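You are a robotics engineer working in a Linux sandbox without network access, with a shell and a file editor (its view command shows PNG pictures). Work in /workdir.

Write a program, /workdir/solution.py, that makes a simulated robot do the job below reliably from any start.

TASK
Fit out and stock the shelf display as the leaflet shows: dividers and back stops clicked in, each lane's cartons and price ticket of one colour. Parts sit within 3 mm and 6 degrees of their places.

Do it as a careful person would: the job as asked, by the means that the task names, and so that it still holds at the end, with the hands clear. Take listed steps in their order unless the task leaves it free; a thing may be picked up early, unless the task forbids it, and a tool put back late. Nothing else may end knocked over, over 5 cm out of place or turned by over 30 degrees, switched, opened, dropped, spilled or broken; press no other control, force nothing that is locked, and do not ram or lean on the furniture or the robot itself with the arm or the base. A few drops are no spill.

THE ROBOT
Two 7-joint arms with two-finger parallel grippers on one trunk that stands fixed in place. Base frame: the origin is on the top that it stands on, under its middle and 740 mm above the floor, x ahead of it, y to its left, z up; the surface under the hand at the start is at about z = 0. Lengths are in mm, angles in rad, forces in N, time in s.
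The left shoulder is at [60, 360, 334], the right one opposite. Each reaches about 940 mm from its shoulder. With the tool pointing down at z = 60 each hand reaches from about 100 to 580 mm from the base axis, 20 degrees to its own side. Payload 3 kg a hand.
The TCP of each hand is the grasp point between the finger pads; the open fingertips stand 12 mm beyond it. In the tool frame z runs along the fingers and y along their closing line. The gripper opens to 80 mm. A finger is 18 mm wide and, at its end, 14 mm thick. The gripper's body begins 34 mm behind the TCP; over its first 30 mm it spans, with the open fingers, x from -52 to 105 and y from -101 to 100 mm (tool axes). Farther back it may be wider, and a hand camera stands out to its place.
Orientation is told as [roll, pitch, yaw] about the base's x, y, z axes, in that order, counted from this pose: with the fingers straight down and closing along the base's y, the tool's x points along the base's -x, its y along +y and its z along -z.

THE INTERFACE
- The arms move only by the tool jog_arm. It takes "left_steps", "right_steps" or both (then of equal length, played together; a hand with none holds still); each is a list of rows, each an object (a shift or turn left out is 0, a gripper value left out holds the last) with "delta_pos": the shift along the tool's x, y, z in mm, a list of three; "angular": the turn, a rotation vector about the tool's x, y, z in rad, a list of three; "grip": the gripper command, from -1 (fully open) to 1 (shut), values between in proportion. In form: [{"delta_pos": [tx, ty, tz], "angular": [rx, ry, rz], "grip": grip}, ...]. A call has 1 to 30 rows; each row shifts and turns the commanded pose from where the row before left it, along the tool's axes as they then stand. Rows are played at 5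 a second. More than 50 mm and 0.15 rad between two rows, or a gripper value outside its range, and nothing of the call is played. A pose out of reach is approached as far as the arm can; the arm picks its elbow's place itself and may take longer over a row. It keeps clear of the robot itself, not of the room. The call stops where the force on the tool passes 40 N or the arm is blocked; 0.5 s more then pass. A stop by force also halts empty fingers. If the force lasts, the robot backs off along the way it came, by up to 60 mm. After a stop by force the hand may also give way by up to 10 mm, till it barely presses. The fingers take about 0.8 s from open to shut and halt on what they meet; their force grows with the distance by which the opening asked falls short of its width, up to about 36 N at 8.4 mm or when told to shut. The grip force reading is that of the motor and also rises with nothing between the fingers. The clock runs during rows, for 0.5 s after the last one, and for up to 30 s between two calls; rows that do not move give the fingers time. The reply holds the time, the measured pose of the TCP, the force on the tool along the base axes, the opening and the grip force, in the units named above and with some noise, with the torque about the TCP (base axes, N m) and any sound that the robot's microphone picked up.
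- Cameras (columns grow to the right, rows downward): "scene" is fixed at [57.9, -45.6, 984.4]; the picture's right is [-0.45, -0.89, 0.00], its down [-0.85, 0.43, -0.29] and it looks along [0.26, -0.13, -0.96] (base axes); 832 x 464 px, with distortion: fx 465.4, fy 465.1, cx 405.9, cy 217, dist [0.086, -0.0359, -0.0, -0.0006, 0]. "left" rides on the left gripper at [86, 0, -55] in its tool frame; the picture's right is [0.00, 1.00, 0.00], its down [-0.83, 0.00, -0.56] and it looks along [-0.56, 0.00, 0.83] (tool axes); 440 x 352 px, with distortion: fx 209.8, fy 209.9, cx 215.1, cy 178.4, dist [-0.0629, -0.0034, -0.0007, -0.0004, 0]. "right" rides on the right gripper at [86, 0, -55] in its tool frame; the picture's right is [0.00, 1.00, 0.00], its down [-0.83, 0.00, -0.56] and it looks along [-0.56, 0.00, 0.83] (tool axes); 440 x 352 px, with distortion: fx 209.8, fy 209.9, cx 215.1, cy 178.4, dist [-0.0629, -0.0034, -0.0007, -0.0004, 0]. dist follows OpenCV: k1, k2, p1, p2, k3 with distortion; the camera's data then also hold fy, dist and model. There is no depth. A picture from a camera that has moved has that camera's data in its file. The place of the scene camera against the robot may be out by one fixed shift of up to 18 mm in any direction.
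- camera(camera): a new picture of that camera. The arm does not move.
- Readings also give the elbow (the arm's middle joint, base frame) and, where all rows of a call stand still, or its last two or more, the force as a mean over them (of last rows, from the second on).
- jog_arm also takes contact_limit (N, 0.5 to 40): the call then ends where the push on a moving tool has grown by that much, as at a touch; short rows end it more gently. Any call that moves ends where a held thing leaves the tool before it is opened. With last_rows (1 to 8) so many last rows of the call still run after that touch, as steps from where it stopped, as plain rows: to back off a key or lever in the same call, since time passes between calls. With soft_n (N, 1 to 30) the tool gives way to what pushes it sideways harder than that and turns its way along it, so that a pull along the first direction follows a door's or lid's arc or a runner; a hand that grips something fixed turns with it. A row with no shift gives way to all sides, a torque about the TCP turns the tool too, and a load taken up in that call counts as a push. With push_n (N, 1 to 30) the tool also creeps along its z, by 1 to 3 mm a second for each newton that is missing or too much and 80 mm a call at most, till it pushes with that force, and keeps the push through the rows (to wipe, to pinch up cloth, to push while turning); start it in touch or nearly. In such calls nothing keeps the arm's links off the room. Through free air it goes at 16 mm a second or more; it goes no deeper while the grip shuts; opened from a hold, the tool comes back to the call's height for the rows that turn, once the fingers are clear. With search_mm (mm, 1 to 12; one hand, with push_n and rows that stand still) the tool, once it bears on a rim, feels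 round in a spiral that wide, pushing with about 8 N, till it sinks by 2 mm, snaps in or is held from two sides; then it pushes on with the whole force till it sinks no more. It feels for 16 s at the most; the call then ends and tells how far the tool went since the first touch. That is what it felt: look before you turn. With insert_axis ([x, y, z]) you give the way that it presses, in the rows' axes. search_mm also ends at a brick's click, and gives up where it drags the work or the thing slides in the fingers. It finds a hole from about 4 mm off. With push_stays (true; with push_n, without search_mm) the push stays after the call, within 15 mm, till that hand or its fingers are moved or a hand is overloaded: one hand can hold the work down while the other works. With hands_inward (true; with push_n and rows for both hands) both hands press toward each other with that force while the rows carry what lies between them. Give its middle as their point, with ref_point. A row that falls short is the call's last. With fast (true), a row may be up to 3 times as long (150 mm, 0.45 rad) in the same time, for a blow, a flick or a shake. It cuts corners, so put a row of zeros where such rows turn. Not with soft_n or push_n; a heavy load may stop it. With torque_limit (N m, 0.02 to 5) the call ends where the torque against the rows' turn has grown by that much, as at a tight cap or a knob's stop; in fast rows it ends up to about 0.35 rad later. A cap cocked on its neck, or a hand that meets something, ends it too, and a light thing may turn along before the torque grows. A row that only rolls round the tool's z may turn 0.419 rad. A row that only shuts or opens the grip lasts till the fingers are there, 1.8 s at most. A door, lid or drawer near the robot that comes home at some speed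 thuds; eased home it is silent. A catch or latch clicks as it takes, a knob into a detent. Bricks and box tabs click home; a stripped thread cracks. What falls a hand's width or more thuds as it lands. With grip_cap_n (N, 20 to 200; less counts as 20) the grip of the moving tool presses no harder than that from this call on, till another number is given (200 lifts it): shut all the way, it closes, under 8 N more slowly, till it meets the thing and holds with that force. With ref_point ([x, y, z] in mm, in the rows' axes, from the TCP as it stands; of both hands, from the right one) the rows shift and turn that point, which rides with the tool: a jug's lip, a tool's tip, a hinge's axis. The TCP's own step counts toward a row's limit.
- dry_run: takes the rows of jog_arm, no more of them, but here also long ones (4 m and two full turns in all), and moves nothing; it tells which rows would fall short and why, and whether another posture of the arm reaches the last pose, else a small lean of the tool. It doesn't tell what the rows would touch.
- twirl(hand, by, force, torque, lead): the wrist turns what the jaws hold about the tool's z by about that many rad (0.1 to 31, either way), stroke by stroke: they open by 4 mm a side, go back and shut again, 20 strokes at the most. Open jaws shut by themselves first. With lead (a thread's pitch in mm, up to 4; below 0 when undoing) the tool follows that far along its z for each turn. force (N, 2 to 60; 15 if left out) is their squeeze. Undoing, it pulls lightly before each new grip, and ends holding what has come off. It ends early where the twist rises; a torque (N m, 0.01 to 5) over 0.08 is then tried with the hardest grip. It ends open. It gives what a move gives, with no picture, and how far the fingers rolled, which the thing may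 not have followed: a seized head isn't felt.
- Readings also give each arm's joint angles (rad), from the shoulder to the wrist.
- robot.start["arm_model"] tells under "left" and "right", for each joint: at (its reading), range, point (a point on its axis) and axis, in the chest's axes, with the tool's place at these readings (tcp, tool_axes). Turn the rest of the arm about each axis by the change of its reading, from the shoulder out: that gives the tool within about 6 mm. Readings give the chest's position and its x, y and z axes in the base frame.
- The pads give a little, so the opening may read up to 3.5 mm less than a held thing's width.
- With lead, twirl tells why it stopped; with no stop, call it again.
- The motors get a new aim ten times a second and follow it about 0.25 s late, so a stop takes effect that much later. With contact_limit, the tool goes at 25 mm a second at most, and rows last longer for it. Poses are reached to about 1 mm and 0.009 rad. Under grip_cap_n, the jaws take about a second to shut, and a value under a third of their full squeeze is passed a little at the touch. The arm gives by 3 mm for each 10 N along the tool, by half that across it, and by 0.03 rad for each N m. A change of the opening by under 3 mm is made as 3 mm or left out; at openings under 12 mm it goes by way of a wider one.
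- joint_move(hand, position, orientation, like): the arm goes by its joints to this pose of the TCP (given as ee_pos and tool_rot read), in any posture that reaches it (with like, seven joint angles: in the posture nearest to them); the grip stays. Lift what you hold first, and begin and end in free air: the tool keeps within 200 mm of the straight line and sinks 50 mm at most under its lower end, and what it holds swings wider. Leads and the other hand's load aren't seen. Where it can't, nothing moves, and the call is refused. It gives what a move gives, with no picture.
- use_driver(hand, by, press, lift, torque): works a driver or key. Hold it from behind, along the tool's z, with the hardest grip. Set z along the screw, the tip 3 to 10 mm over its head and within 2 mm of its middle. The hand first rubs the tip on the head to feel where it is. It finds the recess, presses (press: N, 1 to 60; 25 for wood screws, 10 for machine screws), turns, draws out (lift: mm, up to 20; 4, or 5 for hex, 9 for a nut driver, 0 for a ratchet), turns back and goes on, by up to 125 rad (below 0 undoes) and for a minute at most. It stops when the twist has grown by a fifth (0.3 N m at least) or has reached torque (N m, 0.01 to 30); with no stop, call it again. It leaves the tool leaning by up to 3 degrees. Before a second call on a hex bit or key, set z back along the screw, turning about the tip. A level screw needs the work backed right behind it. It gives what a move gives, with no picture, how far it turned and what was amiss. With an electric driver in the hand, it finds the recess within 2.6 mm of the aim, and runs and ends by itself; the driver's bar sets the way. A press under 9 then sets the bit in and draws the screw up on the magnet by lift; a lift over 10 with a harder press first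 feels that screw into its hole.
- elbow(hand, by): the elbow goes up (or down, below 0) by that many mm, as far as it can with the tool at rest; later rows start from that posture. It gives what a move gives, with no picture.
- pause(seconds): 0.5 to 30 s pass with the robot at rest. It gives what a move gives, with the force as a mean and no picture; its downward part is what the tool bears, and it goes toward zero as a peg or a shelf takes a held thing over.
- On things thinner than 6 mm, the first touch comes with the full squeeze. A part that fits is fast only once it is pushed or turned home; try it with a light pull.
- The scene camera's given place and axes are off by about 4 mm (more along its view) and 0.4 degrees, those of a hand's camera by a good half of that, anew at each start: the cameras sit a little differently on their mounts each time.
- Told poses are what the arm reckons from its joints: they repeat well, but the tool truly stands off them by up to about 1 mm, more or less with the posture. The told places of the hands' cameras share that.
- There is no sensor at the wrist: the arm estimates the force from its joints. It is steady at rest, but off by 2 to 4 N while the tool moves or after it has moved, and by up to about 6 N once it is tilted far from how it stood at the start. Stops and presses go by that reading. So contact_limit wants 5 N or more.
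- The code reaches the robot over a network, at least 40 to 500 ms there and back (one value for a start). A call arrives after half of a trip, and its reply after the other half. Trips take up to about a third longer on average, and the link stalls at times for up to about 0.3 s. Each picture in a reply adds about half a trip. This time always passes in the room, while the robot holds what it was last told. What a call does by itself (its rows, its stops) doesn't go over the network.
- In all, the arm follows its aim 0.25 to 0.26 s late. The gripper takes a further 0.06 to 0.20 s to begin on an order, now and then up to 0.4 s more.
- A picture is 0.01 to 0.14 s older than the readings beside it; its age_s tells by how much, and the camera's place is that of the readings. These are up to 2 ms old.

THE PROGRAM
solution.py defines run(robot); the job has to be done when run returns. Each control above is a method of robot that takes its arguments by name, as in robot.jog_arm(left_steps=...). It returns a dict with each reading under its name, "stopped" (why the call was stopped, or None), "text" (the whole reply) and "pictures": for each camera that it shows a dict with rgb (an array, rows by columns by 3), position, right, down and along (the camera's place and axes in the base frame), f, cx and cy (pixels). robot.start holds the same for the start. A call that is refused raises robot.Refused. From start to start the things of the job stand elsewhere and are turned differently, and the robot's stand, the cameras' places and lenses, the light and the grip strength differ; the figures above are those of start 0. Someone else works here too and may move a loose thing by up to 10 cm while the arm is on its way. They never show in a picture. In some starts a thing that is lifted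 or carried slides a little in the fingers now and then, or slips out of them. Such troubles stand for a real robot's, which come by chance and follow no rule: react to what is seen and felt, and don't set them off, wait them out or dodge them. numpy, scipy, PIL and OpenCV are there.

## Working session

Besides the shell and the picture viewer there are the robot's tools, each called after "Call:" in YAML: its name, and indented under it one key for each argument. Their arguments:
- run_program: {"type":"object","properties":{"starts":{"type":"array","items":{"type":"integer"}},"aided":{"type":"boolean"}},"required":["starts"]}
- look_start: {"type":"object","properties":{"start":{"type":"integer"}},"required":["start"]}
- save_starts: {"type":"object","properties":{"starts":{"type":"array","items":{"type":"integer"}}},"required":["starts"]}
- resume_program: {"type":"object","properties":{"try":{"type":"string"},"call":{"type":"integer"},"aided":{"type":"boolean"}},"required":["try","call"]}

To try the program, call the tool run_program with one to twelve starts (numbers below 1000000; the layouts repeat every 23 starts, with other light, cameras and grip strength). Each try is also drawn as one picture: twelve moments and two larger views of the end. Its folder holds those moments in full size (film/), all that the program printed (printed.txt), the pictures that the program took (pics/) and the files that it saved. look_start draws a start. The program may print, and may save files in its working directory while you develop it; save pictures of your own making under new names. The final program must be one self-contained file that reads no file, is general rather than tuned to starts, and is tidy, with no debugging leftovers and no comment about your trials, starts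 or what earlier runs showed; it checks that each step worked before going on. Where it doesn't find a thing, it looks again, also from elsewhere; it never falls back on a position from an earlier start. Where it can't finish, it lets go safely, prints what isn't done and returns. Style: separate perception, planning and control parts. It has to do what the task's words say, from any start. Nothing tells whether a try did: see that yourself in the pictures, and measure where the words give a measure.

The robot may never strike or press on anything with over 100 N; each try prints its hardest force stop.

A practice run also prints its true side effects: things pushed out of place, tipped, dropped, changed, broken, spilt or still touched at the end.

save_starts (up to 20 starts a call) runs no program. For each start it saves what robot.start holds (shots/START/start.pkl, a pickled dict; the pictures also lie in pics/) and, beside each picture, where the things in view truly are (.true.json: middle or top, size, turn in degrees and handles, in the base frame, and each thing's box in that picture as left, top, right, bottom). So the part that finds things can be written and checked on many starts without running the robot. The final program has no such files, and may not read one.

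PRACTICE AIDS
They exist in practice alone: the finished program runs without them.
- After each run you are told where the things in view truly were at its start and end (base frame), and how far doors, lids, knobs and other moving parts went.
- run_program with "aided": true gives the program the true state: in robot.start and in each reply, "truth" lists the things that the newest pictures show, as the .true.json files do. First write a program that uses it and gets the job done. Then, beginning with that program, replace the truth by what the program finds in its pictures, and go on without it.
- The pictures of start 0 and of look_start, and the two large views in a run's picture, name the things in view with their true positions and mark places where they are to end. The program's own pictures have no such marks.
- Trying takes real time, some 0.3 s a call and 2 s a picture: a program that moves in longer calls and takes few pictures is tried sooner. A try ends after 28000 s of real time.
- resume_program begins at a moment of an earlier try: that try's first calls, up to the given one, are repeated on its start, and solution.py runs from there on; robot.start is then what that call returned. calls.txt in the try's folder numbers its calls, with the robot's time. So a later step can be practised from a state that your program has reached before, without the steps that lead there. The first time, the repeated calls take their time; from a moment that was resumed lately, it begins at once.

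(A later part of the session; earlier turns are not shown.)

View /workdir/start0/pics/000_scene.png

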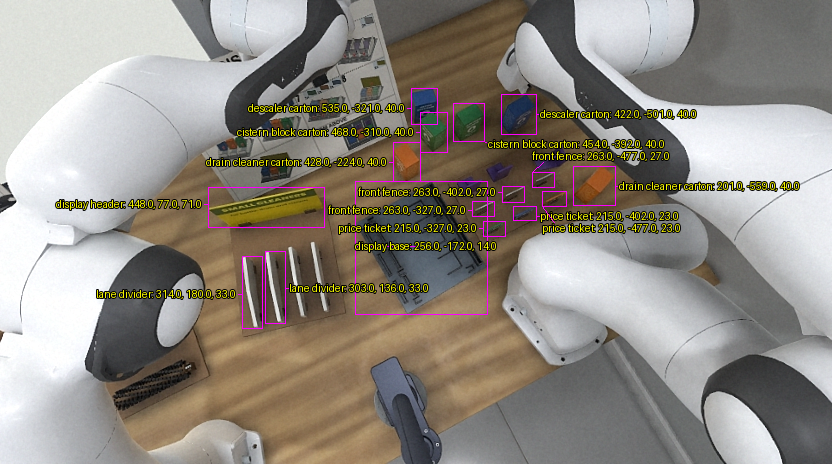

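```bash
cd /workdir; cat src/c_edges.py
```

```text
# =============================================================================
# PERCEPTION: pictures, and fitting edge models to them
# =============================================================================

# Cues say how the inside of an edge differs from its outside, as weights on log R, G, B.
CUE = {"dark": (-0.33, -0.34, -0.33), "light": (0.33, 0.34, 0.33), "grey": (-1.0, 0.0, 1.0), "white": (-0.3, 0.3, 0.9),
       "purple": (0.5, -1.5, 1.0), "blue": (-1.0, 0.0, 1.0), "green": (-1.0, 1.4, -0.4),
       "orange": (1.5, -1.0, -0.5), "yellow": (0.2, 0.8, -1.0)}
PROFILE_STEP = 0.5
PALM_SLOPE = 0.71  # in a hand's picture the palm begins this many focal lengths below the centre


class Edges:
    """Points on a model's edges, with the normals of the two faces that meet there.

    An edge is looked for where it is the model's outline; a crease also where it borders a face that looks up."""

    FIELDS = ("point", "along", "first", "second", "cue", "crease")

    def __init__(self, point, along, first, second, cue, crease):
        self.point, self.along, self.first, self.second = point, along, first, second
        self.cue, self.crease = cue, crease

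    @staticmethod
    def line(a, b, first, second, cue, step=2.5, crease=False, inset=1.0):
        a, b = np.array(a, float), np.array(b, float)
        length = np.linalg.norm(b - a)
        count = max(1, int(round(length / step)))
        share = (inset + (np.arange(count) + 0.5) / count * (length - 2 * inset)) / length
        same = [np.tile(np.asarray(v, float), (count, 1)) for v in (unit(b - a), unit(first), unit(second), CUE[cue])]
        return Edges(a + share[:, None] * (b - a), *same, np.full(count, crease))

    @staticmethod
    def prism(profile, half_width, cue, step=2.5):
        """A counter-clockwise (y, z) profile drawn out along x."""
        profile = np.array(profile, float)
        sides = np.roll(profile, -1, 0) - profile
        normals = unit(np.stack([0 * sides[:, 0], sides[:, 1], -sides[:, 0]], 1))
        lines = []
        for k, (corner, side, normal) in enumerate(zip(profile, sides, normals)):
            found = [([x, *corner], [x, *(corner + side)], normal, x * X) for x in (-half_width, half_width)]
            if normals[k - 1] @ normal < 0.9 and np.cross(normals[k - 1], normal)[0] > 0:
                found.append(([-half_width, *corner], [half_width, *corner], normal, normals[k - 1]))
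            lines += [Edges.line(*entry, cue, step, crease=True) for entry in found]
        return Edges.joined(lines)

    @staticmethod
    def joined(sets):
        sets = list(sets)
        return Edges(*(np.concatenate([getattr(s, key) for s in sets]) for key in Edges.FIELDS))

    def __len__(self):
        return len(self.point)

    def __add__(self, other):
        return Edges.joined([self, other])

    def __getitem__(self, which):
        return Edges(*(getattr(self, key)[which] for key in Edges.FIELDS))

    def at(self, where):
        turn = where[:3, :3].T
        return Edges(apply(where, self.point), self.along @ turn, self.first @ turn, self.second @ turn,
                     self.cue, self.crease)


def ramp(value, low, high):
    return np.clip((value - low) / (high - low), 0, 1)


# How well a pixel fits each colour: u = log(R/G), v = log(B/G), light is measured against the bench's.
WOOD = np.array([0.19, -0.30])
COLOURS = {
    "wood": lambda u, v, light: ramp(np.hypot(u - WOOD[0], v - WOOD[1]), 0.2, 0.12),
    "blue": lambda u, v, light: ramp(v + 0.3 * u, 0.08, 0.22) * ramp(u + 0.25 * v, 0.14, 0.04),
    "purple": lambda u, v, light: ramp(v + u, 0.25, 0.45) * ramp(u, -0.02, 0.08) * ramp(v, 0.05, 0.2),
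    "green": lambda u, v, light: ramp(u, 0.1, -0.12) * ramp(v, -0.1, -0.22) * ramp(v + u, -0.85, -0.7) ** (u > -0.2),
    "yellow": lambda u, v, light: ramp(v, -0.65, -0.95) * ramp(u, -0.2, -0.05) * ramp(u, 0.36, 0.26),
    "orange": lambda u, v, light: ramp(u, 0.28, 0.39) * ramp(v, -0.28, -0.4),
    "grey": lambda u, v, light: ramp(np.hypot(u + 0.06, v - 0.06), 0.3, 0.2),
    "white": lambda u, v, light: ramp(np.hypot(u, v), 0.22, 0.12) * ramp(light, 0.6, 0.95),
}


class View:
    """A hand camera's picture, with the camera's pose and how the robot stood."""

    def __init__(self, picture, hand=None, opening=FULL_OPENING, joints=None):
        self.rgb = np.ascontiguousarray(picture["rgb"])
        self.smooth = cv2.GaussianBlur(self.rgb.astype(np.float32), (0, 0), 0.6)
        left, _, right = np.linalg.svd(np.array([picture["right"], picture["down"], picture["along"]], float).T)
        self.camera = pose(picture["position"], left @ right)
        self.focal = np.array([picture["f"], picture.get("fy", picture["f"])], float)
        self.centre = np.array([picture["cx"], picture["cy"]], float)
        self.lens = np.array(picture.get("dist", np.zeros(5)), float)
        self.hand, self.opening, self.joints, self.tool = hand, opening, joints, None
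        self.depth = np.full(self.rgb.shape[:2], np.inf, np.float32)
        self._tints, self._shares = None, {}

    @property
    def eye(self):
        return self.camera[:3, 3]

    def pixels(self, points):
        """Where points appear; those behind the camera or far outside its field land outside the picture."""
        local = (np.asarray(points, float) - self.eye) @ self.camera[:3, :3]
        flat = local[..., :2] / np.maximum(local[..., 2:], 1.0)
        x, y = flat[..., 0], flat[..., 1]
        r2 = np.minimum(x * x + y * y, 2.2)
        k1, k2, p1, p2, k3 = self.lens
        tangential = np.stack([2 * p1 * x * y + p2 * (r2 + 2 * x * x), p1 * (r2 + 2 * y * y) + 2 * p2 * x * y], -1)
        radial = 1 + k1 * r2 + k2 * r2 ** 2 + k3 * r2 ** 3
        return (flat * radial[..., None] + tangential * (r2 < 2.2)[..., None]) * self.focal + self.centre

    def at_height(self, pixels, z):
        """The points at height z that the pixels show."""
        pixels = np.asarray(pixels, float)
        flat = cv2.undistortPointsIter(((pixels - self.centre) / self.focal).reshape(-1, 1, 2), np.eye(3), self.lens,
                                       None, None, (cv2.TERM_CRITERIA_COUNT, 20, 0)).reshape(pixels.shape)
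        rays = np.concatenate([flat, np.ones(flat.shape[:-1] + (1,))], -1) @ self.camera[:3, :3].T
        return self.eye + rays * (z - self.eye[2]) / np.minimum(rays[..., 2:], -1e-3)

    def paint(self, image, outline, value=1.0, origin=(0, 0)):
        """Fills the convex hull of some points in an image whose first pixel is the picture's `origin`."""
        corners = np.clip(self.pixels(outline) - origin, -3000, 3000)
        hull = cv2.convexHull(np.round(corners * 8).astype(np.int32))
        cv2.fillConvexPoly(image, hull, float(value), cv2.LINE_8, 3)

    def mount_at(self, mount):
        """Sets the camera on its tool, and notes how far it sees before the robot is in its way."""
        self.camera = self.tool @ mount
        shapes = list(finger_boxes(self.opening).grown(0.7).at(self.tool).corners())
        circle = rot_z(np.arange(12) * np.pi / 6)[:, :, 0]
        for hand in HANDS:
            beyond = SPHERE_LINK < (HAND_LINK - 1 if hand == self.hand else HAND_LINK + 1)
            for middle, radius in zip(sphere_places(hand, self.joints[hand])[beyond], SPHERES[beyond, 3]):
                across = np.linalg.svd((middle - self.eye)[None])[2][[1, 2, 0]]
                shapes.append(middle + 1.1 * radius * circle @ across)
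        self.depth[:] = np.inf
        for distance, shape in sorted(((np.linalg.norm(s.mean(0) - self.eye), s) for s in shapes), key=lambda e: -e[0]):
            if ((shape - self.eye) @ self.camera[:3, 2]).min() > 5:
                self.paint(self.depth, shape, distance)
        self.depth[int(self.centre[1] + PALM_SLOPE * self.focal[1]):] = 0

    def shows(self, points, others=None, border=3):
        """Which points lie in the picture, hidden neither by the robot nor by the other boxes."""
        pixels = self.pixels(points)
        seen = ((pixels > border) & (pixels < np.array(self.rgb.shape[1::-1]) - 1 - border)).all(-1)
        seen &= (points - self.eye) @ self.camera[:3, 2] > 15
        column, row = np.round(pixels[seen]).astype(int).T
        seen[seen] = np.linalg.norm(points[seen] - self.eye, axis=-1) < self.depth[row, column]
        if others is not None:
            seen[seen] = ~others.blocks(self.eye, points[seen])
        return seen

    def share(self, colour):
        """For each pixel how well it fits a colour, once the picture is balanced on the bench's wood."""
        if self._tints is None:
            log = np.log(self.smooth + 6)
            tint, light = log[..., ::2] - log[..., 1:2], self.smooth[..., 1]
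            some, wood = tint[::3, ::3], WOOD
            for _ in range(3):
                near = np.linalg.norm(some - wood, axis=-1) < 0.15
                wood = (some[near].sum(0) + 300 * WOOD) / (near.sum() + 300)
            tint = tint + (WOOD - wood).astype(np.float32)
            self._tints = tint[..., 0], tint[..., 1], light / np.median(np.append(light[::3, ::3][near], 90))
        if colour not in self._shares:
            self._shares[colour] = COLOURS[colour](*self._tints).astype(np.float32)
        return self._shares[colour]

    def share_at(self, colour, points):
        return sampled(self.share(colour), self.pixels(points))


def sampled(image, pixels, how=cv2.INTER_LINEAR):
    grid = np.asarray(pixels, np.float32).reshape(-1, pixels.shape[-2], 2)
    found = cv2.remap(image, grid[..., 0], grid[..., 1], how, borderMode=cv2.BORDER_REPLICATE)
    return np.maximum(found, 0).reshape(pixels.shape[:-1] + image.shape[2:])


class Traces:
    """How strongly a picture shows an edge across each visible point of a model, at each offset in pixels."""

    def __init__(self, view, edges, others=None, reach=6.0):
        to_eye = unit(view.eye - edges.point)
        facing = np.stack([(edges.first * to_eye).sum(1), (edges.second * to_eye).sum(1)], 1)
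        outline = (facing.max(1) > 0.03) & (facing.min(1) < 0)
        upward = np.stack([edges.first[:, 2], edges.second[:, 2]], 1)
        crease = edges.crease & (facing.min(1) >= 0) & (upward.max(1) > 0.45)
        self.index = np.nonzero(outline | crease)[0]
        self.index = self.index[view.shows(edges.point[self.index], others)]
        edges, crease = edges[self.index], crease[self.index]
        first_shown = np.where(crease, upward[self.index].argmax(1), facing[self.index].argmax(1))[:, None] == 0
        self.view, self.point = view, edges.point
        self.offsets = np.arange(-reach, reach + 1e-6, PROFILE_STEP)
        self.pixel = view.pixels(edges.point)
        along = unit(view.pixels(edges.point + 0.3 * edges.along) - self.pixel)
        self.across = along[:, ::-1] * [1, -1]
        if not len(edges):
            self.strength = self.slope = np.zeros((0, len(self.offsets)))
            return
        shown = np.where(first_shown, edges.first, edges.second)
        other = np.where(first_shown, edges.second, edges.first)
        inward = unit(shown * (shown * other).sum(1, keepdims=True) - other)
        side = ((view.pixels(edges.point + 0.3 * inward) - self.pixel) * self.across).sum(1)
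        self.across *= np.where(side > 0, -1.0, 1.0)[:, None]

        wide = np.arange(-reach - 1.5, reach + 1.5 + 1e-6, PROFILE_STEP)
        line = self.pixel[:, None] + wide[None, :, None] * self.across[:, None]
        profile = sum(sampled(view.smooth, line + k * along[:, None], cv2.INTER_CUBIC) for k in (-1.2, 0, 1.2)) / 3
        self.slope = np.linalg.norm(profile[:, 4:-2] - profile[:, 2:-4], axis=-1)
        contrast = self.slope / (np.linalg.norm(profile[:, 3:-3], axis=-1) + 40)
        log = np.log(profile + 12)
        agrees = ((log[:, :-6] - log[:, 6:]) * edges.cue[:, None]).sum(-1)
        same_hue = crease & (np.abs(edges.cue.sum(1)) < 0.1)
        gate = np.clip(agrees / 0.14, 0.5 * same_hue[:, None], 1)
        self.strength = gate * contrast ** 2 / (contrast ** 2 + 0.05 ** 2)

    def __len__(self):
        return len(self.index)

    def nearest(self, spread):
        """Offset and strength of the best edge near each point."""
        slope, rows = self.slope, np.arange(len(self))
        peak = np.zeros(slope.shape, bool)
        peak[:, 1:-1] = (slope[:, 1:-1] >= slope[:, :-2]) & (slope[:, 1:-1] > slope[:, 2:])
        merit = peak * self.strength * np.sqrt(slope) * np.exp(-0.5 * (self.offsets / spread) ** 2)
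        k = np.clip(merit.argmax(1), 1, slope.shape[1] - 2)
        low, middle, high = slope[rows, k - 1], slope[rows, k], slope[rows, k + 1]
        nudge = np.clip(0.5 * (low - high) / np.minimum(low - 2 * middle + high, -1e-6), -0.5, 0.5)
        return self.offsets[k] + nudge * PROFILE_STEP, self.strength[rows, k] * peak[rows, k]

    def merit(self, offsets):
        """The summed strength for each row of offsets."""
        blurred = cv2.GaussianBlur(self.strength, (7, 1), 1.5) if len(self) else self.strength
        column = np.clip(np.round((offsets - self.offsets[0]) / PROFILE_STEP).astype(int) + 1, 0, len(self.offsets) + 1)
        return np.pad(blurred, ((0, 0), (1, 1)))[np.arange(len(self)), column].sum(-1)

    def matched(self, tolerance=1.0):
        offset, strength = self.nearest(tolerance)
        return strength * np.exp(-0.5 * (offset / tolerance) ** 2)

    def sensitivity(self, pivot):
        """Pixels across the edge for each mm of shift and each rad of turn about the pivot: shape (points, 6)."""
        shift = np.stack([((self.view.pixels(self.point + 0.1 * axis) - self.pixel) * self.across).sum(1) / 0.1
                          for axis in np.eye(3)], 1)
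        return np.hstack([shift, np.cross(self.point - pivot, shift)])


def robust_weights(offset, strength, spread):
    return strength / (1 + (offset / (0.6 * spread)) ** 2) ** 2


def moved(where, change, pivot=None):
    """The pose after a shift and a turn (six numbers, base axes) about a pivot."""
    pivot = where[:3, 3] if pivot is None else pivot
    return pose(pivot + change[:3]) @ pose(turn=rot_of(change[3:])) @ pose(-pivot) @ where


FLAT_MOVES = np.eye(6)[[0, 1, 5]]
LEVEL_MOVES = np.eye(6)[[0, 1, 5, 2]]
ALL_MOVES = np.eye(6)[[0, 1, 5, 2, 3, 4]]


@dataclass
class Fit:
    """A fitted pose, the share of the model's edges that the pictures bear out, and how many were in view."""
    pose: np.ndarray
    match: float
    seen: int


def fit(edges, body, guess, views, doubt, moves=FLAT_MOVES, others=Boxes(), search=True):
    """Moves a model till its edges lie on the pictures'; `doubt` is how far the guess may be off along each move."""
    doubt, amount = np.array(doubt, float), np.zeros(len(moves))
    pivot = apply(guess, edges.point.mean(0))
    views = [view for view in views if view.shows(apply(guess, edges.point[::7])).any()]

    def traced(reach):
        where = moved(guess, amount @ moves, pivot)
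        placed, blocking = edges.at(where), others + body.at(where)
        for view in views:
            traces = Traces(view, placed, blocking, reach(view))
            yield traces, traces.sensitivity(pivot + (amount @ moves)[:3]) @ moves.T

    if not views:
        return Fit(guess, 0.0, 0)
    if search:
        found = list(traced(lambda view: np.ceil(3 + 1.5 * doubt[0] * view.focal[0] / np.linalg.norm(pivot - view.eye))))
        slopes = np.vstack([slope for _, slope in found] + [np.zeros(len(moves))])
        steps = np.clip(np.ceil(doubt * np.percentile(np.abs(slopes), 80, axis=0) / 1.5), 1, 9).astype(int)
        trials = grid_of(*[np.linspace(-1, 1, 2 * n + 1) if k < 3 else [0.0] for k, n in enumerate(steps)])
        merit = sum(traces.merit((trials * doubt) @ slope.T) for traces, slope in found)
        amount = trials[(merit * (1 - 0.06 * (trials ** 2).sum(1))).argmax()] * doubt
    for spread in (2.5, 1.8, 1.2, 1.0):
        square, pull = np.diag(4 / doubt ** 2), -4 * amount / doubt ** 2
        for traces, slope in traced(lambda view: 5):
            offset, strength = traces.nearest(spread)
            weight = robust_weights(offset, strength, spread)
            square, pull = square + slope.T @ (slope * weight[:, None]), pull + slope.T @ (weight * offset)
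        amount += np.linalg.solve(square, pull)
    matched = np.concatenate([traces.matched() for traces, _ in traced(lambda view: 3)])
    return Fit(moved(guess, amount @ moves, pivot), matched.sum() / max(len(matched), 10), len(matched))
```

```bash
cd /workdir; cat src/e_finding.py; ls runs dev/lay; cat dev/t3.py dev/embed.py
```

```text
# =============================================================================
# PERCEPTION: finding the bench, the kit and the cameras' true places
# =============================================================================

MAP_STEP = 4.0
MAP_POINTS = np.stack(np.meshgrid(np.arange(-120, 900, MAP_STEP), np.arange(-1300, 640, MAP_STEP), [0.0],
                                  indexing="ij"), -1)[:, :, 0]


def from_above(views, colour, z=0.0):
    """For each view a map of the colour on a level plane; NaN where the view does not show it."""
    points = MAP_POINTS + z * Z
    return np.array([np.where(view.shows(points), view.share_at(colour, points), np.nan) for view in views])


def bench_ends(views):
    """How far the bench's wood is seen to reach ahead and to the right."""
    wood = (np.nan_to_num(from_above(views, "wood")).max(0) > 0.6).astype(np.uint8)
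    wood = cv2.morphologyEx(wood, cv2.MORPH_OPEN, np.ones((7, 7), np.uint8))
    _, labels, stats, _ = cv2.connectedComponentsWithStats(wood)
    wood = np.isin(labels, 1 + np.nonzero(stats[1:, cv2.CC_STAT_AREA] > 1500)[0])
    if not wood.any():
        return 0.0, 0.0
    return MAP_POINTS[wood.sum(1) > 25, 0, 0].max(initial=0.0), MAP_POINTS[0, wood.sum(0) > 25, 1].min(initial=0.0)


def rough_mount(view, told):
    """A hand camera's place on its tool, from where a picture shows the finger pads."""
    view.camera, view.depth[:] = view.tool @ told, np.inf
    traces = Traces(view, pad_edges(view.opening).at(view.tool), reach=20)
    trials = grid_of(np.arange(-6.5, 6.6, 0.5), np.arange(-6.5, 6.6, 0.5), np.arange(-9, 11.1, 1.0))
    slope = -traces.sensitivity(view.eye)[:, :3] @ view.camera[:3, :3]
    return told @ pose(trials[traces.merit(trials @ slope.T).argmax()])


def calibrate(views, mounts, marks, others=Boxes(), pads=4.0):
    """The cameras' mounts that make all views agree on the finger pads and on marks given as (edges, pose)."""
    doubt = np.concatenate([[2.5, 2.5, 3.5, 0.005, 0.005, 0.005]] * 2 + [[3, 3, 0.03]] * len(marks))
    change = np.zeros(len(doubt))

    def mount(hand):
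        own = change[6 * HANDS.index(hand):][:6]
        return mounts[hand] @ pose(own[:3], rot_of(own[3:]))

    for spread in (3, 2.5, 2, 1.5, 1.2, 1):
        square, pull = np.diag(1 / doubt ** 2), -change / doubt ** 2
        for view in views:
            view.camera, depth = view.tool @ mount(view.hand), view.depth
            view.depth = np.full_like(depth, np.inf)
            found = [(Traces(view, pad_edges(view.opening).at(view.tool), reach=5), None)]
            view.depth = depth
            for k, (edges, where) in enumerate(marks):
                placed = edges.at(moved(where, change[12 + 3 * k:][:3] @ FLAT_MOVES))
                found.append((Traces(view, placed, others, reach=5), k))
            for traces, k in found:
                slope, first = np.zeros((len(traces), len(doubt))), 6 * HANDS.index(view.hand)
                slope[:, first:first + 6] = -traces.sensitivity(view.eye) @ np.kron(np.eye(2), view.camera[:3, :3])
                offset, strength = traces.nearest(spread)
                weight = robust_weights(offset, strength, spread)
                if k is None:
                    weight *= pads / sum(other.hand == view.hand for other in views)
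                else:
                    slope[:, 12 + 3 * k:15 + 3 * k] = traces.sensitivity(marks[k][1][:3, 3]) @ FLAT_MOVES.T
                    weight *= 40 / (weight.sum() + 80)
                square, pull = square + slope.T @ (slope * weight[:, None]), pull + slope.T @ (weight * offset)
        change += np.linalg.solve(square, pull)
    return {hand: mount(hand) for hand in HANDS}


def best_places(views, inside, around, yaws, z, count=1):
    """The best poses of a flat grey shape; it and the wood round it are given as boxes."""
    maps = from_above(views, "grey", z)
    vote = (np.nansum(2 * maps - 1, 0) / np.maximum(np.isfinite(maps).sum(0), 1)).astype(np.float32)
    cells = np.arange(-60, 61) * MAP_STEP
    cells = grid_of(cells, cells, [0.0]).reshape(len(cells), len(cells), 3)
    scores = []
    for yaw in yaws:
        shape, whole = (boxes.at(flat_pose(0, 0, yaw)).distance(cells).min(-1) <= 0 for boxes in (inside, around))
        rim = whole & ~shape
        scores.append(cv2.filter2D(vote, -1, shape / shape.sum() - rim / rim.sum(), borderType=cv2.BORDER_CONSTANT))
    scores, found = np.array(scores), []
    for _ in range(count):
        k, i, j = np.unravel_index(scores.argmax(), scores.shape)
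        found.append(flat_pose(*MAP_POINTS[i, j, :2], yaws[k]))
        scores[:, max(i - 25, 0):i + 25, max(j - 25, 0):j + 25] = -9
    return found


def find_base(views):
    plate = BASE_BOXES[:1]
    rough = best_places(views, plate, plate.grown(14), np.arange(36) * np.pi / 36, PLATE, 2)
    views = sorted(views, key=lambda view: -view.shows(apply(rough[0], BASE_EDGES.point)).sum())[:5]
    fits = [fit(BASE_EDGES[::4], BASE_BOXES, guess @ turn, views, (8, 8, 0.06))
            for guess in rough for turn in (np.eye(4), HALF_TURN)]
    best = max(fits, key=lambda found: found.match)
    return best.pose if best.match > 0.25 else None


def find_leaflet(views):
    """The leaflet's pose, and the lanes' colours from left to right as its view from above shows them."""
    rough = best_places(views, Boxes.spanning((-210, 210, 0, 24, -1, 1)), Boxes.spanning((-240, 240, -20, 24, -1, 1)),
                        np.linspace(-0.4, 0.4, 21) - np.pi / 2, 0.0, 3)
    left, right, low, high = LEAFLET_PLAN
    lanes = np.array([grid_of(np.linspace(-5, 5, 4) + (left + right) / 2 + 0.35 * PITCH * lane,
                              low + np.linspace(0.25, 0.55, 6) * (high - low), [0.0]) for lane in (-1, 0, 1)])
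    for guess in rough:
        where = fit(LEAFLET_EDGES, Boxes(), guess, views, (14, 14, 0.04)).pose
        points = apply(where @ LEAFLET_SHEET, lanes)
        seen = np.array([view.shows(points) for view in views])
        shares = {colour: (np.array([view.share_at(colour, points) for view in views]) * seen).sum((0, 2))
                  / np.maximum(seen.sum((0, 2)), 1) for colour in LANE_COLOURS}
        for order in itertools.permutations(LANE_COLOURS):
            if min(shares[colour][lane] for lane, colour in enumerate(order)) > 0.25:
                return where, order
    return None, None


def silhouette(view, boxes):
    """The boxes' shape in the picture, with a margin, and the pixel at which it begins."""
    corners = boxes.corners()
    pixels = np.clip(view.pixels(corners).reshape(-1, 2), -150, 600)
    origin = np.floor(pixels.min(0)).astype(int) - 3
    shape = np.zeros(np.ceil(pixels.max(0) - origin + 4).astype(int)[::-1], np.float32)
    for outline in corners:
        view.paint(shape, outline, 1.0, origin)
    return shape, origin


def colour_votes(view, colour):
    """For each pixel: 1 for the colour, -1 for the bench, little for the rest: print, gloss or things in front."""
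    share = cv2.morphologyEx(view.share(colour), cv2.MORPH_CLOSE, np.ones((5, 5), np.uint8))
    return (share - (1 - share) * (0.25 + 0.75 * view.share("wood"))) * np.isinf(view.depth)


def sightings(view, kind, colour, rests, floor_at):
    """Rough poses at which the kind's silhouette fits the picture's patches of a colour."""
    vote, found, pad = colour_votes(view, colour), [], 400
    _, _, stats, centres = cv2.connectedComponentsWithStats((vote > 0.2).astype(np.uint8))
    vote = np.pad(vote, pad)
    for (_, _, width, height, area), centre in zip(stats[1:], centres[1:]):
        trials, reach = [], min(int(max(width, height) / 2) + 2, 90)
        for rest in rests if area > 40 else ():
            middle = apply(rest, kind.middle)[2]
            floor = floor_at(view.at_height(centre, middle))
            if floor is None:
                continue
            x, y, _ = view.at_height(centre, floor + middle)
            for yaw in np.arange(0, 2 * np.pi / len(kind.likenesses), min(0.262, 8 / kind.size[:2].max())):
                shape, origin = silhouette(view, kind.boxes.at(flat_pose(x, y, yaw, floor) @ rest))
                if area < 0.3 * shape.sum():
                    continue
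                rim = 0.7 * (cv2.dilate(shape, np.ones((7, 7), np.uint8)) - shape)
                (left, top), (right, bottom) = origin + pad - reach, origin + pad + reach + shape.shape[::-1]
                score = cv2.matchTemplate(vote[top:bottom, left:right], shape - rim, cv2.TM_CCORR)
                _, best, _, shift = cv2.minMaxLoc(score / (shape.sum() + rim.sum()))
                spot = view.at_height(centre + shift - reach, floor + middle)
                trials.append((best, flat_pose(*spot[:2], yaw, floor) @ rest))
        found += distinct([trial for trial in trials if trial[0] > 0.4], kind, 12, 0.5)[:3]
    return found


def distinct(rated, kind, distance, angle):
    """The best of the rated poses, leaving out those near a better one."""
    kept = []
    for score, where in sorted(rated, key=lambda entry: -entry[0]):
        if all(np.any(np.array(misplacement(kind, where, other)) > (distance, angle)) for _, other in kept):
            kept.append((score, where))
    return kept


def misplacement(kind, a, b):
    """Distance between the middles of two poses of a part, and the least angle between them."""
    cosine = max((np.trace(a[:3, :3].T @ (b @ like)[:3, :3]) - 1) / 2 for like in kind.likenesses)
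    return np.linalg.norm(apply(a, kind.middle) - apply(b, kind.middle)), np.arccos(np.clip(cosine, -1, 1))


def agreement(views, kind, colour, where):
    """How well the pictures' colours bear out a part at a pose: up to 1."""
    total = weight = 0.0
    for view in views:
        if view.shows(apply(where, kind.middle)[None])[0]:
            shape, (left, top) = silhouette(view, kind.boxes.at(where))
            vote = np.pad(colour_votes(view, colour), 400)[top + 400:, left + 400:][:shape.shape[0], :shape.shape[1]]
            total, weight = total + (vote * shape).sum() / shape.sum(), weight + (np.abs(vote) * shape).sum() / shape.sum()
    return total / max(weight, 0.5)


def find_loose(views, kind, colour, rests, floor_at, others):
    """Poses of the parts of one kind and colour that the pictures show, the surest first."""
    rough = distinct([entry for view in views for entry in sightings(view, kind, colour, rests, floor_at)], kind, 9, 0.3)
    rated = []
    for _, guess in rough[:24]:
        if agreement(views, kind, colour, guess) > 0.2:
            found = fit(kind.edges[colour], kind.boxes, guess, views, (8, 8, 8 / kind.size[:2].max()), others=others)
            rated.append((found.match * agreement(views, kind, colour, found.pose), found.pose))
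    kept = []
    for score, where in sorted(rated, key=lambda entry: -entry[0]):
        if kind.boxes.at(where).gap(Boxes.joined(kind.boxes.at(other) for _, other in kept)) > -2:
            kept.append((score, where))
    return kept


def holder_model(holder):
    edges = Edges.joined(kind.edges[kind.colours[0]].at(where) for kind, where in holder.poses() if kind is not TICKET)
    return edges, Boxes.joined([holder.boxes()] + [kind.boxes.at(where) for kind, where in holder.poses()
                                                   if kind is not FENCE])


def find_holder(holder, guesses, views):
    fits = [fit(*holder_model(holder), guess, views, (6, 6, 0.06)) for guess in guesses]
    best = max(fits, key=lambda found: found.match, default=None)
    return best.pose if best and best.match > 0.3 else None


def ticket_colours(views, poses, others):
    """The colours of the tickets at these poses; there is one of each."""
    face = grid_of(np.linspace(-22, 22, 12), [-1.5, 1.5], np.linspace(12, 30, 7))
    shares = []
    for where in poses:
        points = apply(where, face)
        seen = [view.shows(points, others + TICKET.boxes.at(where)) for view in views]
        shares.append({colour: sum((view.share_at(colour, points) * some).sum() for view, some in zip(views, seen))
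                       for colour in LANE_COLOURS})
    return max(itertools.permutations(LANE_COLOURS),
               key=lambda order: sum(np.sqrt(share[colour]) for share, colour in zip(shares, order)))
dev/lay:
0.pkl
1.pkl
10.pkl
12.pkl
15.pkl
17.pkl
2.pkl
20.pkl
3.pkl
4.pkl
5.pkl
7.pkl
8.pkl
9.pkl

runs:
002_start1
004_start0
005_start0
006_start22
007_start20
008_start16
009_start6
010_start0
010_start12
010_start4
010_start7
011_start12
012_start12
013_start1
013_start12
013_start2
013_start4
013_start7
013_start9
014_start2
014_start9
015_start1
015_start10
015_start12
015_start15
015_start17
015_start20
015_start3
015_start5
015_start8
016_start0
017_start0
018_start0
019_start0
exec(open('/workdir/src/a_geometry.py').read()+open('/workdir/src/b_robot.py').read()+open('/workdir/src/f_motion.py').read())
np.set_printoptions(precision=2,suppress=True,linewidth=170)
h='right'
sp=Space(h,Boxes.spanning((-90,900,-1500,1500,-100,0)),np.array([0,-.5,0,2,0,1,0.]))
for r,yaw in ((260,0),(220,0),(220,np.pi),(190,np.pi/2),(160,0),(160,np.pi),(135,np.pi)):
  for z in (160,50):
    T=pose((60+r,-360,z),rot_z(yaw)@TOOL_DOWN); Q=postures(h,T,144)
    if not len(Q): print(r,yaw,z,'none'); continue
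    c=sp.clearance(Q,True); k=np.argmax(np.minimum(c,limit_margin(Q)*200))
    P=sphere_places(h,Q[k]); i,j=sp.pairs; d=np.linalg.norm(P[i]-P[j],axis=1)-sp.radius[i]-sp.radius[j]; m=d.argmin()
    print(r,round(yaw,1),z,len(Q),Q[k],round(c[k],1),round(limit_margin(Q[k]),2),sp.link[i[m]],sp.link[j[m]],SPHERES[j[m]],np.linalg.svd(jacobian(h,Q[k]))[1][-1].round(2))
# python dev/embed.py FILE.pkl  -> prints code that defines SAVED
import sys,base64,zlib
print("\nimport pickle as _p,base64 as _b,zlib as _z\nSAVED=_p.loads(_z.decompress(_b.b64decode(%r)))"%base64.b64encode(zlib.compress(open(sys.argv[1],'rb').read())).decode())
```

```bash
cd /workdir; cat > dev/p20.py <<'E'

import pickle
def run(robot):
    rig=Rig(robot); place=Workplace(); arms=Arms(rig,place)
    views=[rig.view(h,robot.start['pictures'][h]) for h in HANDS]
    rig.mount=calibrate(views,{v.hand:rough_mount(v,rig.told_mount[v.hand]) for v in views},[])
    for v in views: v.mount_at(rig.mount[v.hand])
    place.note_walls(views)
    for h in HANDS: arms.rise(h,TALLEST+50)
    TAG[0]='sweep'
    views+=arms.sweep(place.right+np.linspace(950,190,4)); place.note_walls(views)
    print(place.ahead,place.right,place.read_survey(views))
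    d=dict(place.__dict__); d['parts']=[(p.kind.name,p.colour,p.pose) for p in place.parts]
    pickle.dump(d,open('lay.pkl','wb'))
E
(cat src/*.py; cat dev/p20.py dev/hook.py) > solution.py; python3 -c "import ast;ast.parse(open('solution.py').read())"
```

```text
(no output)
```

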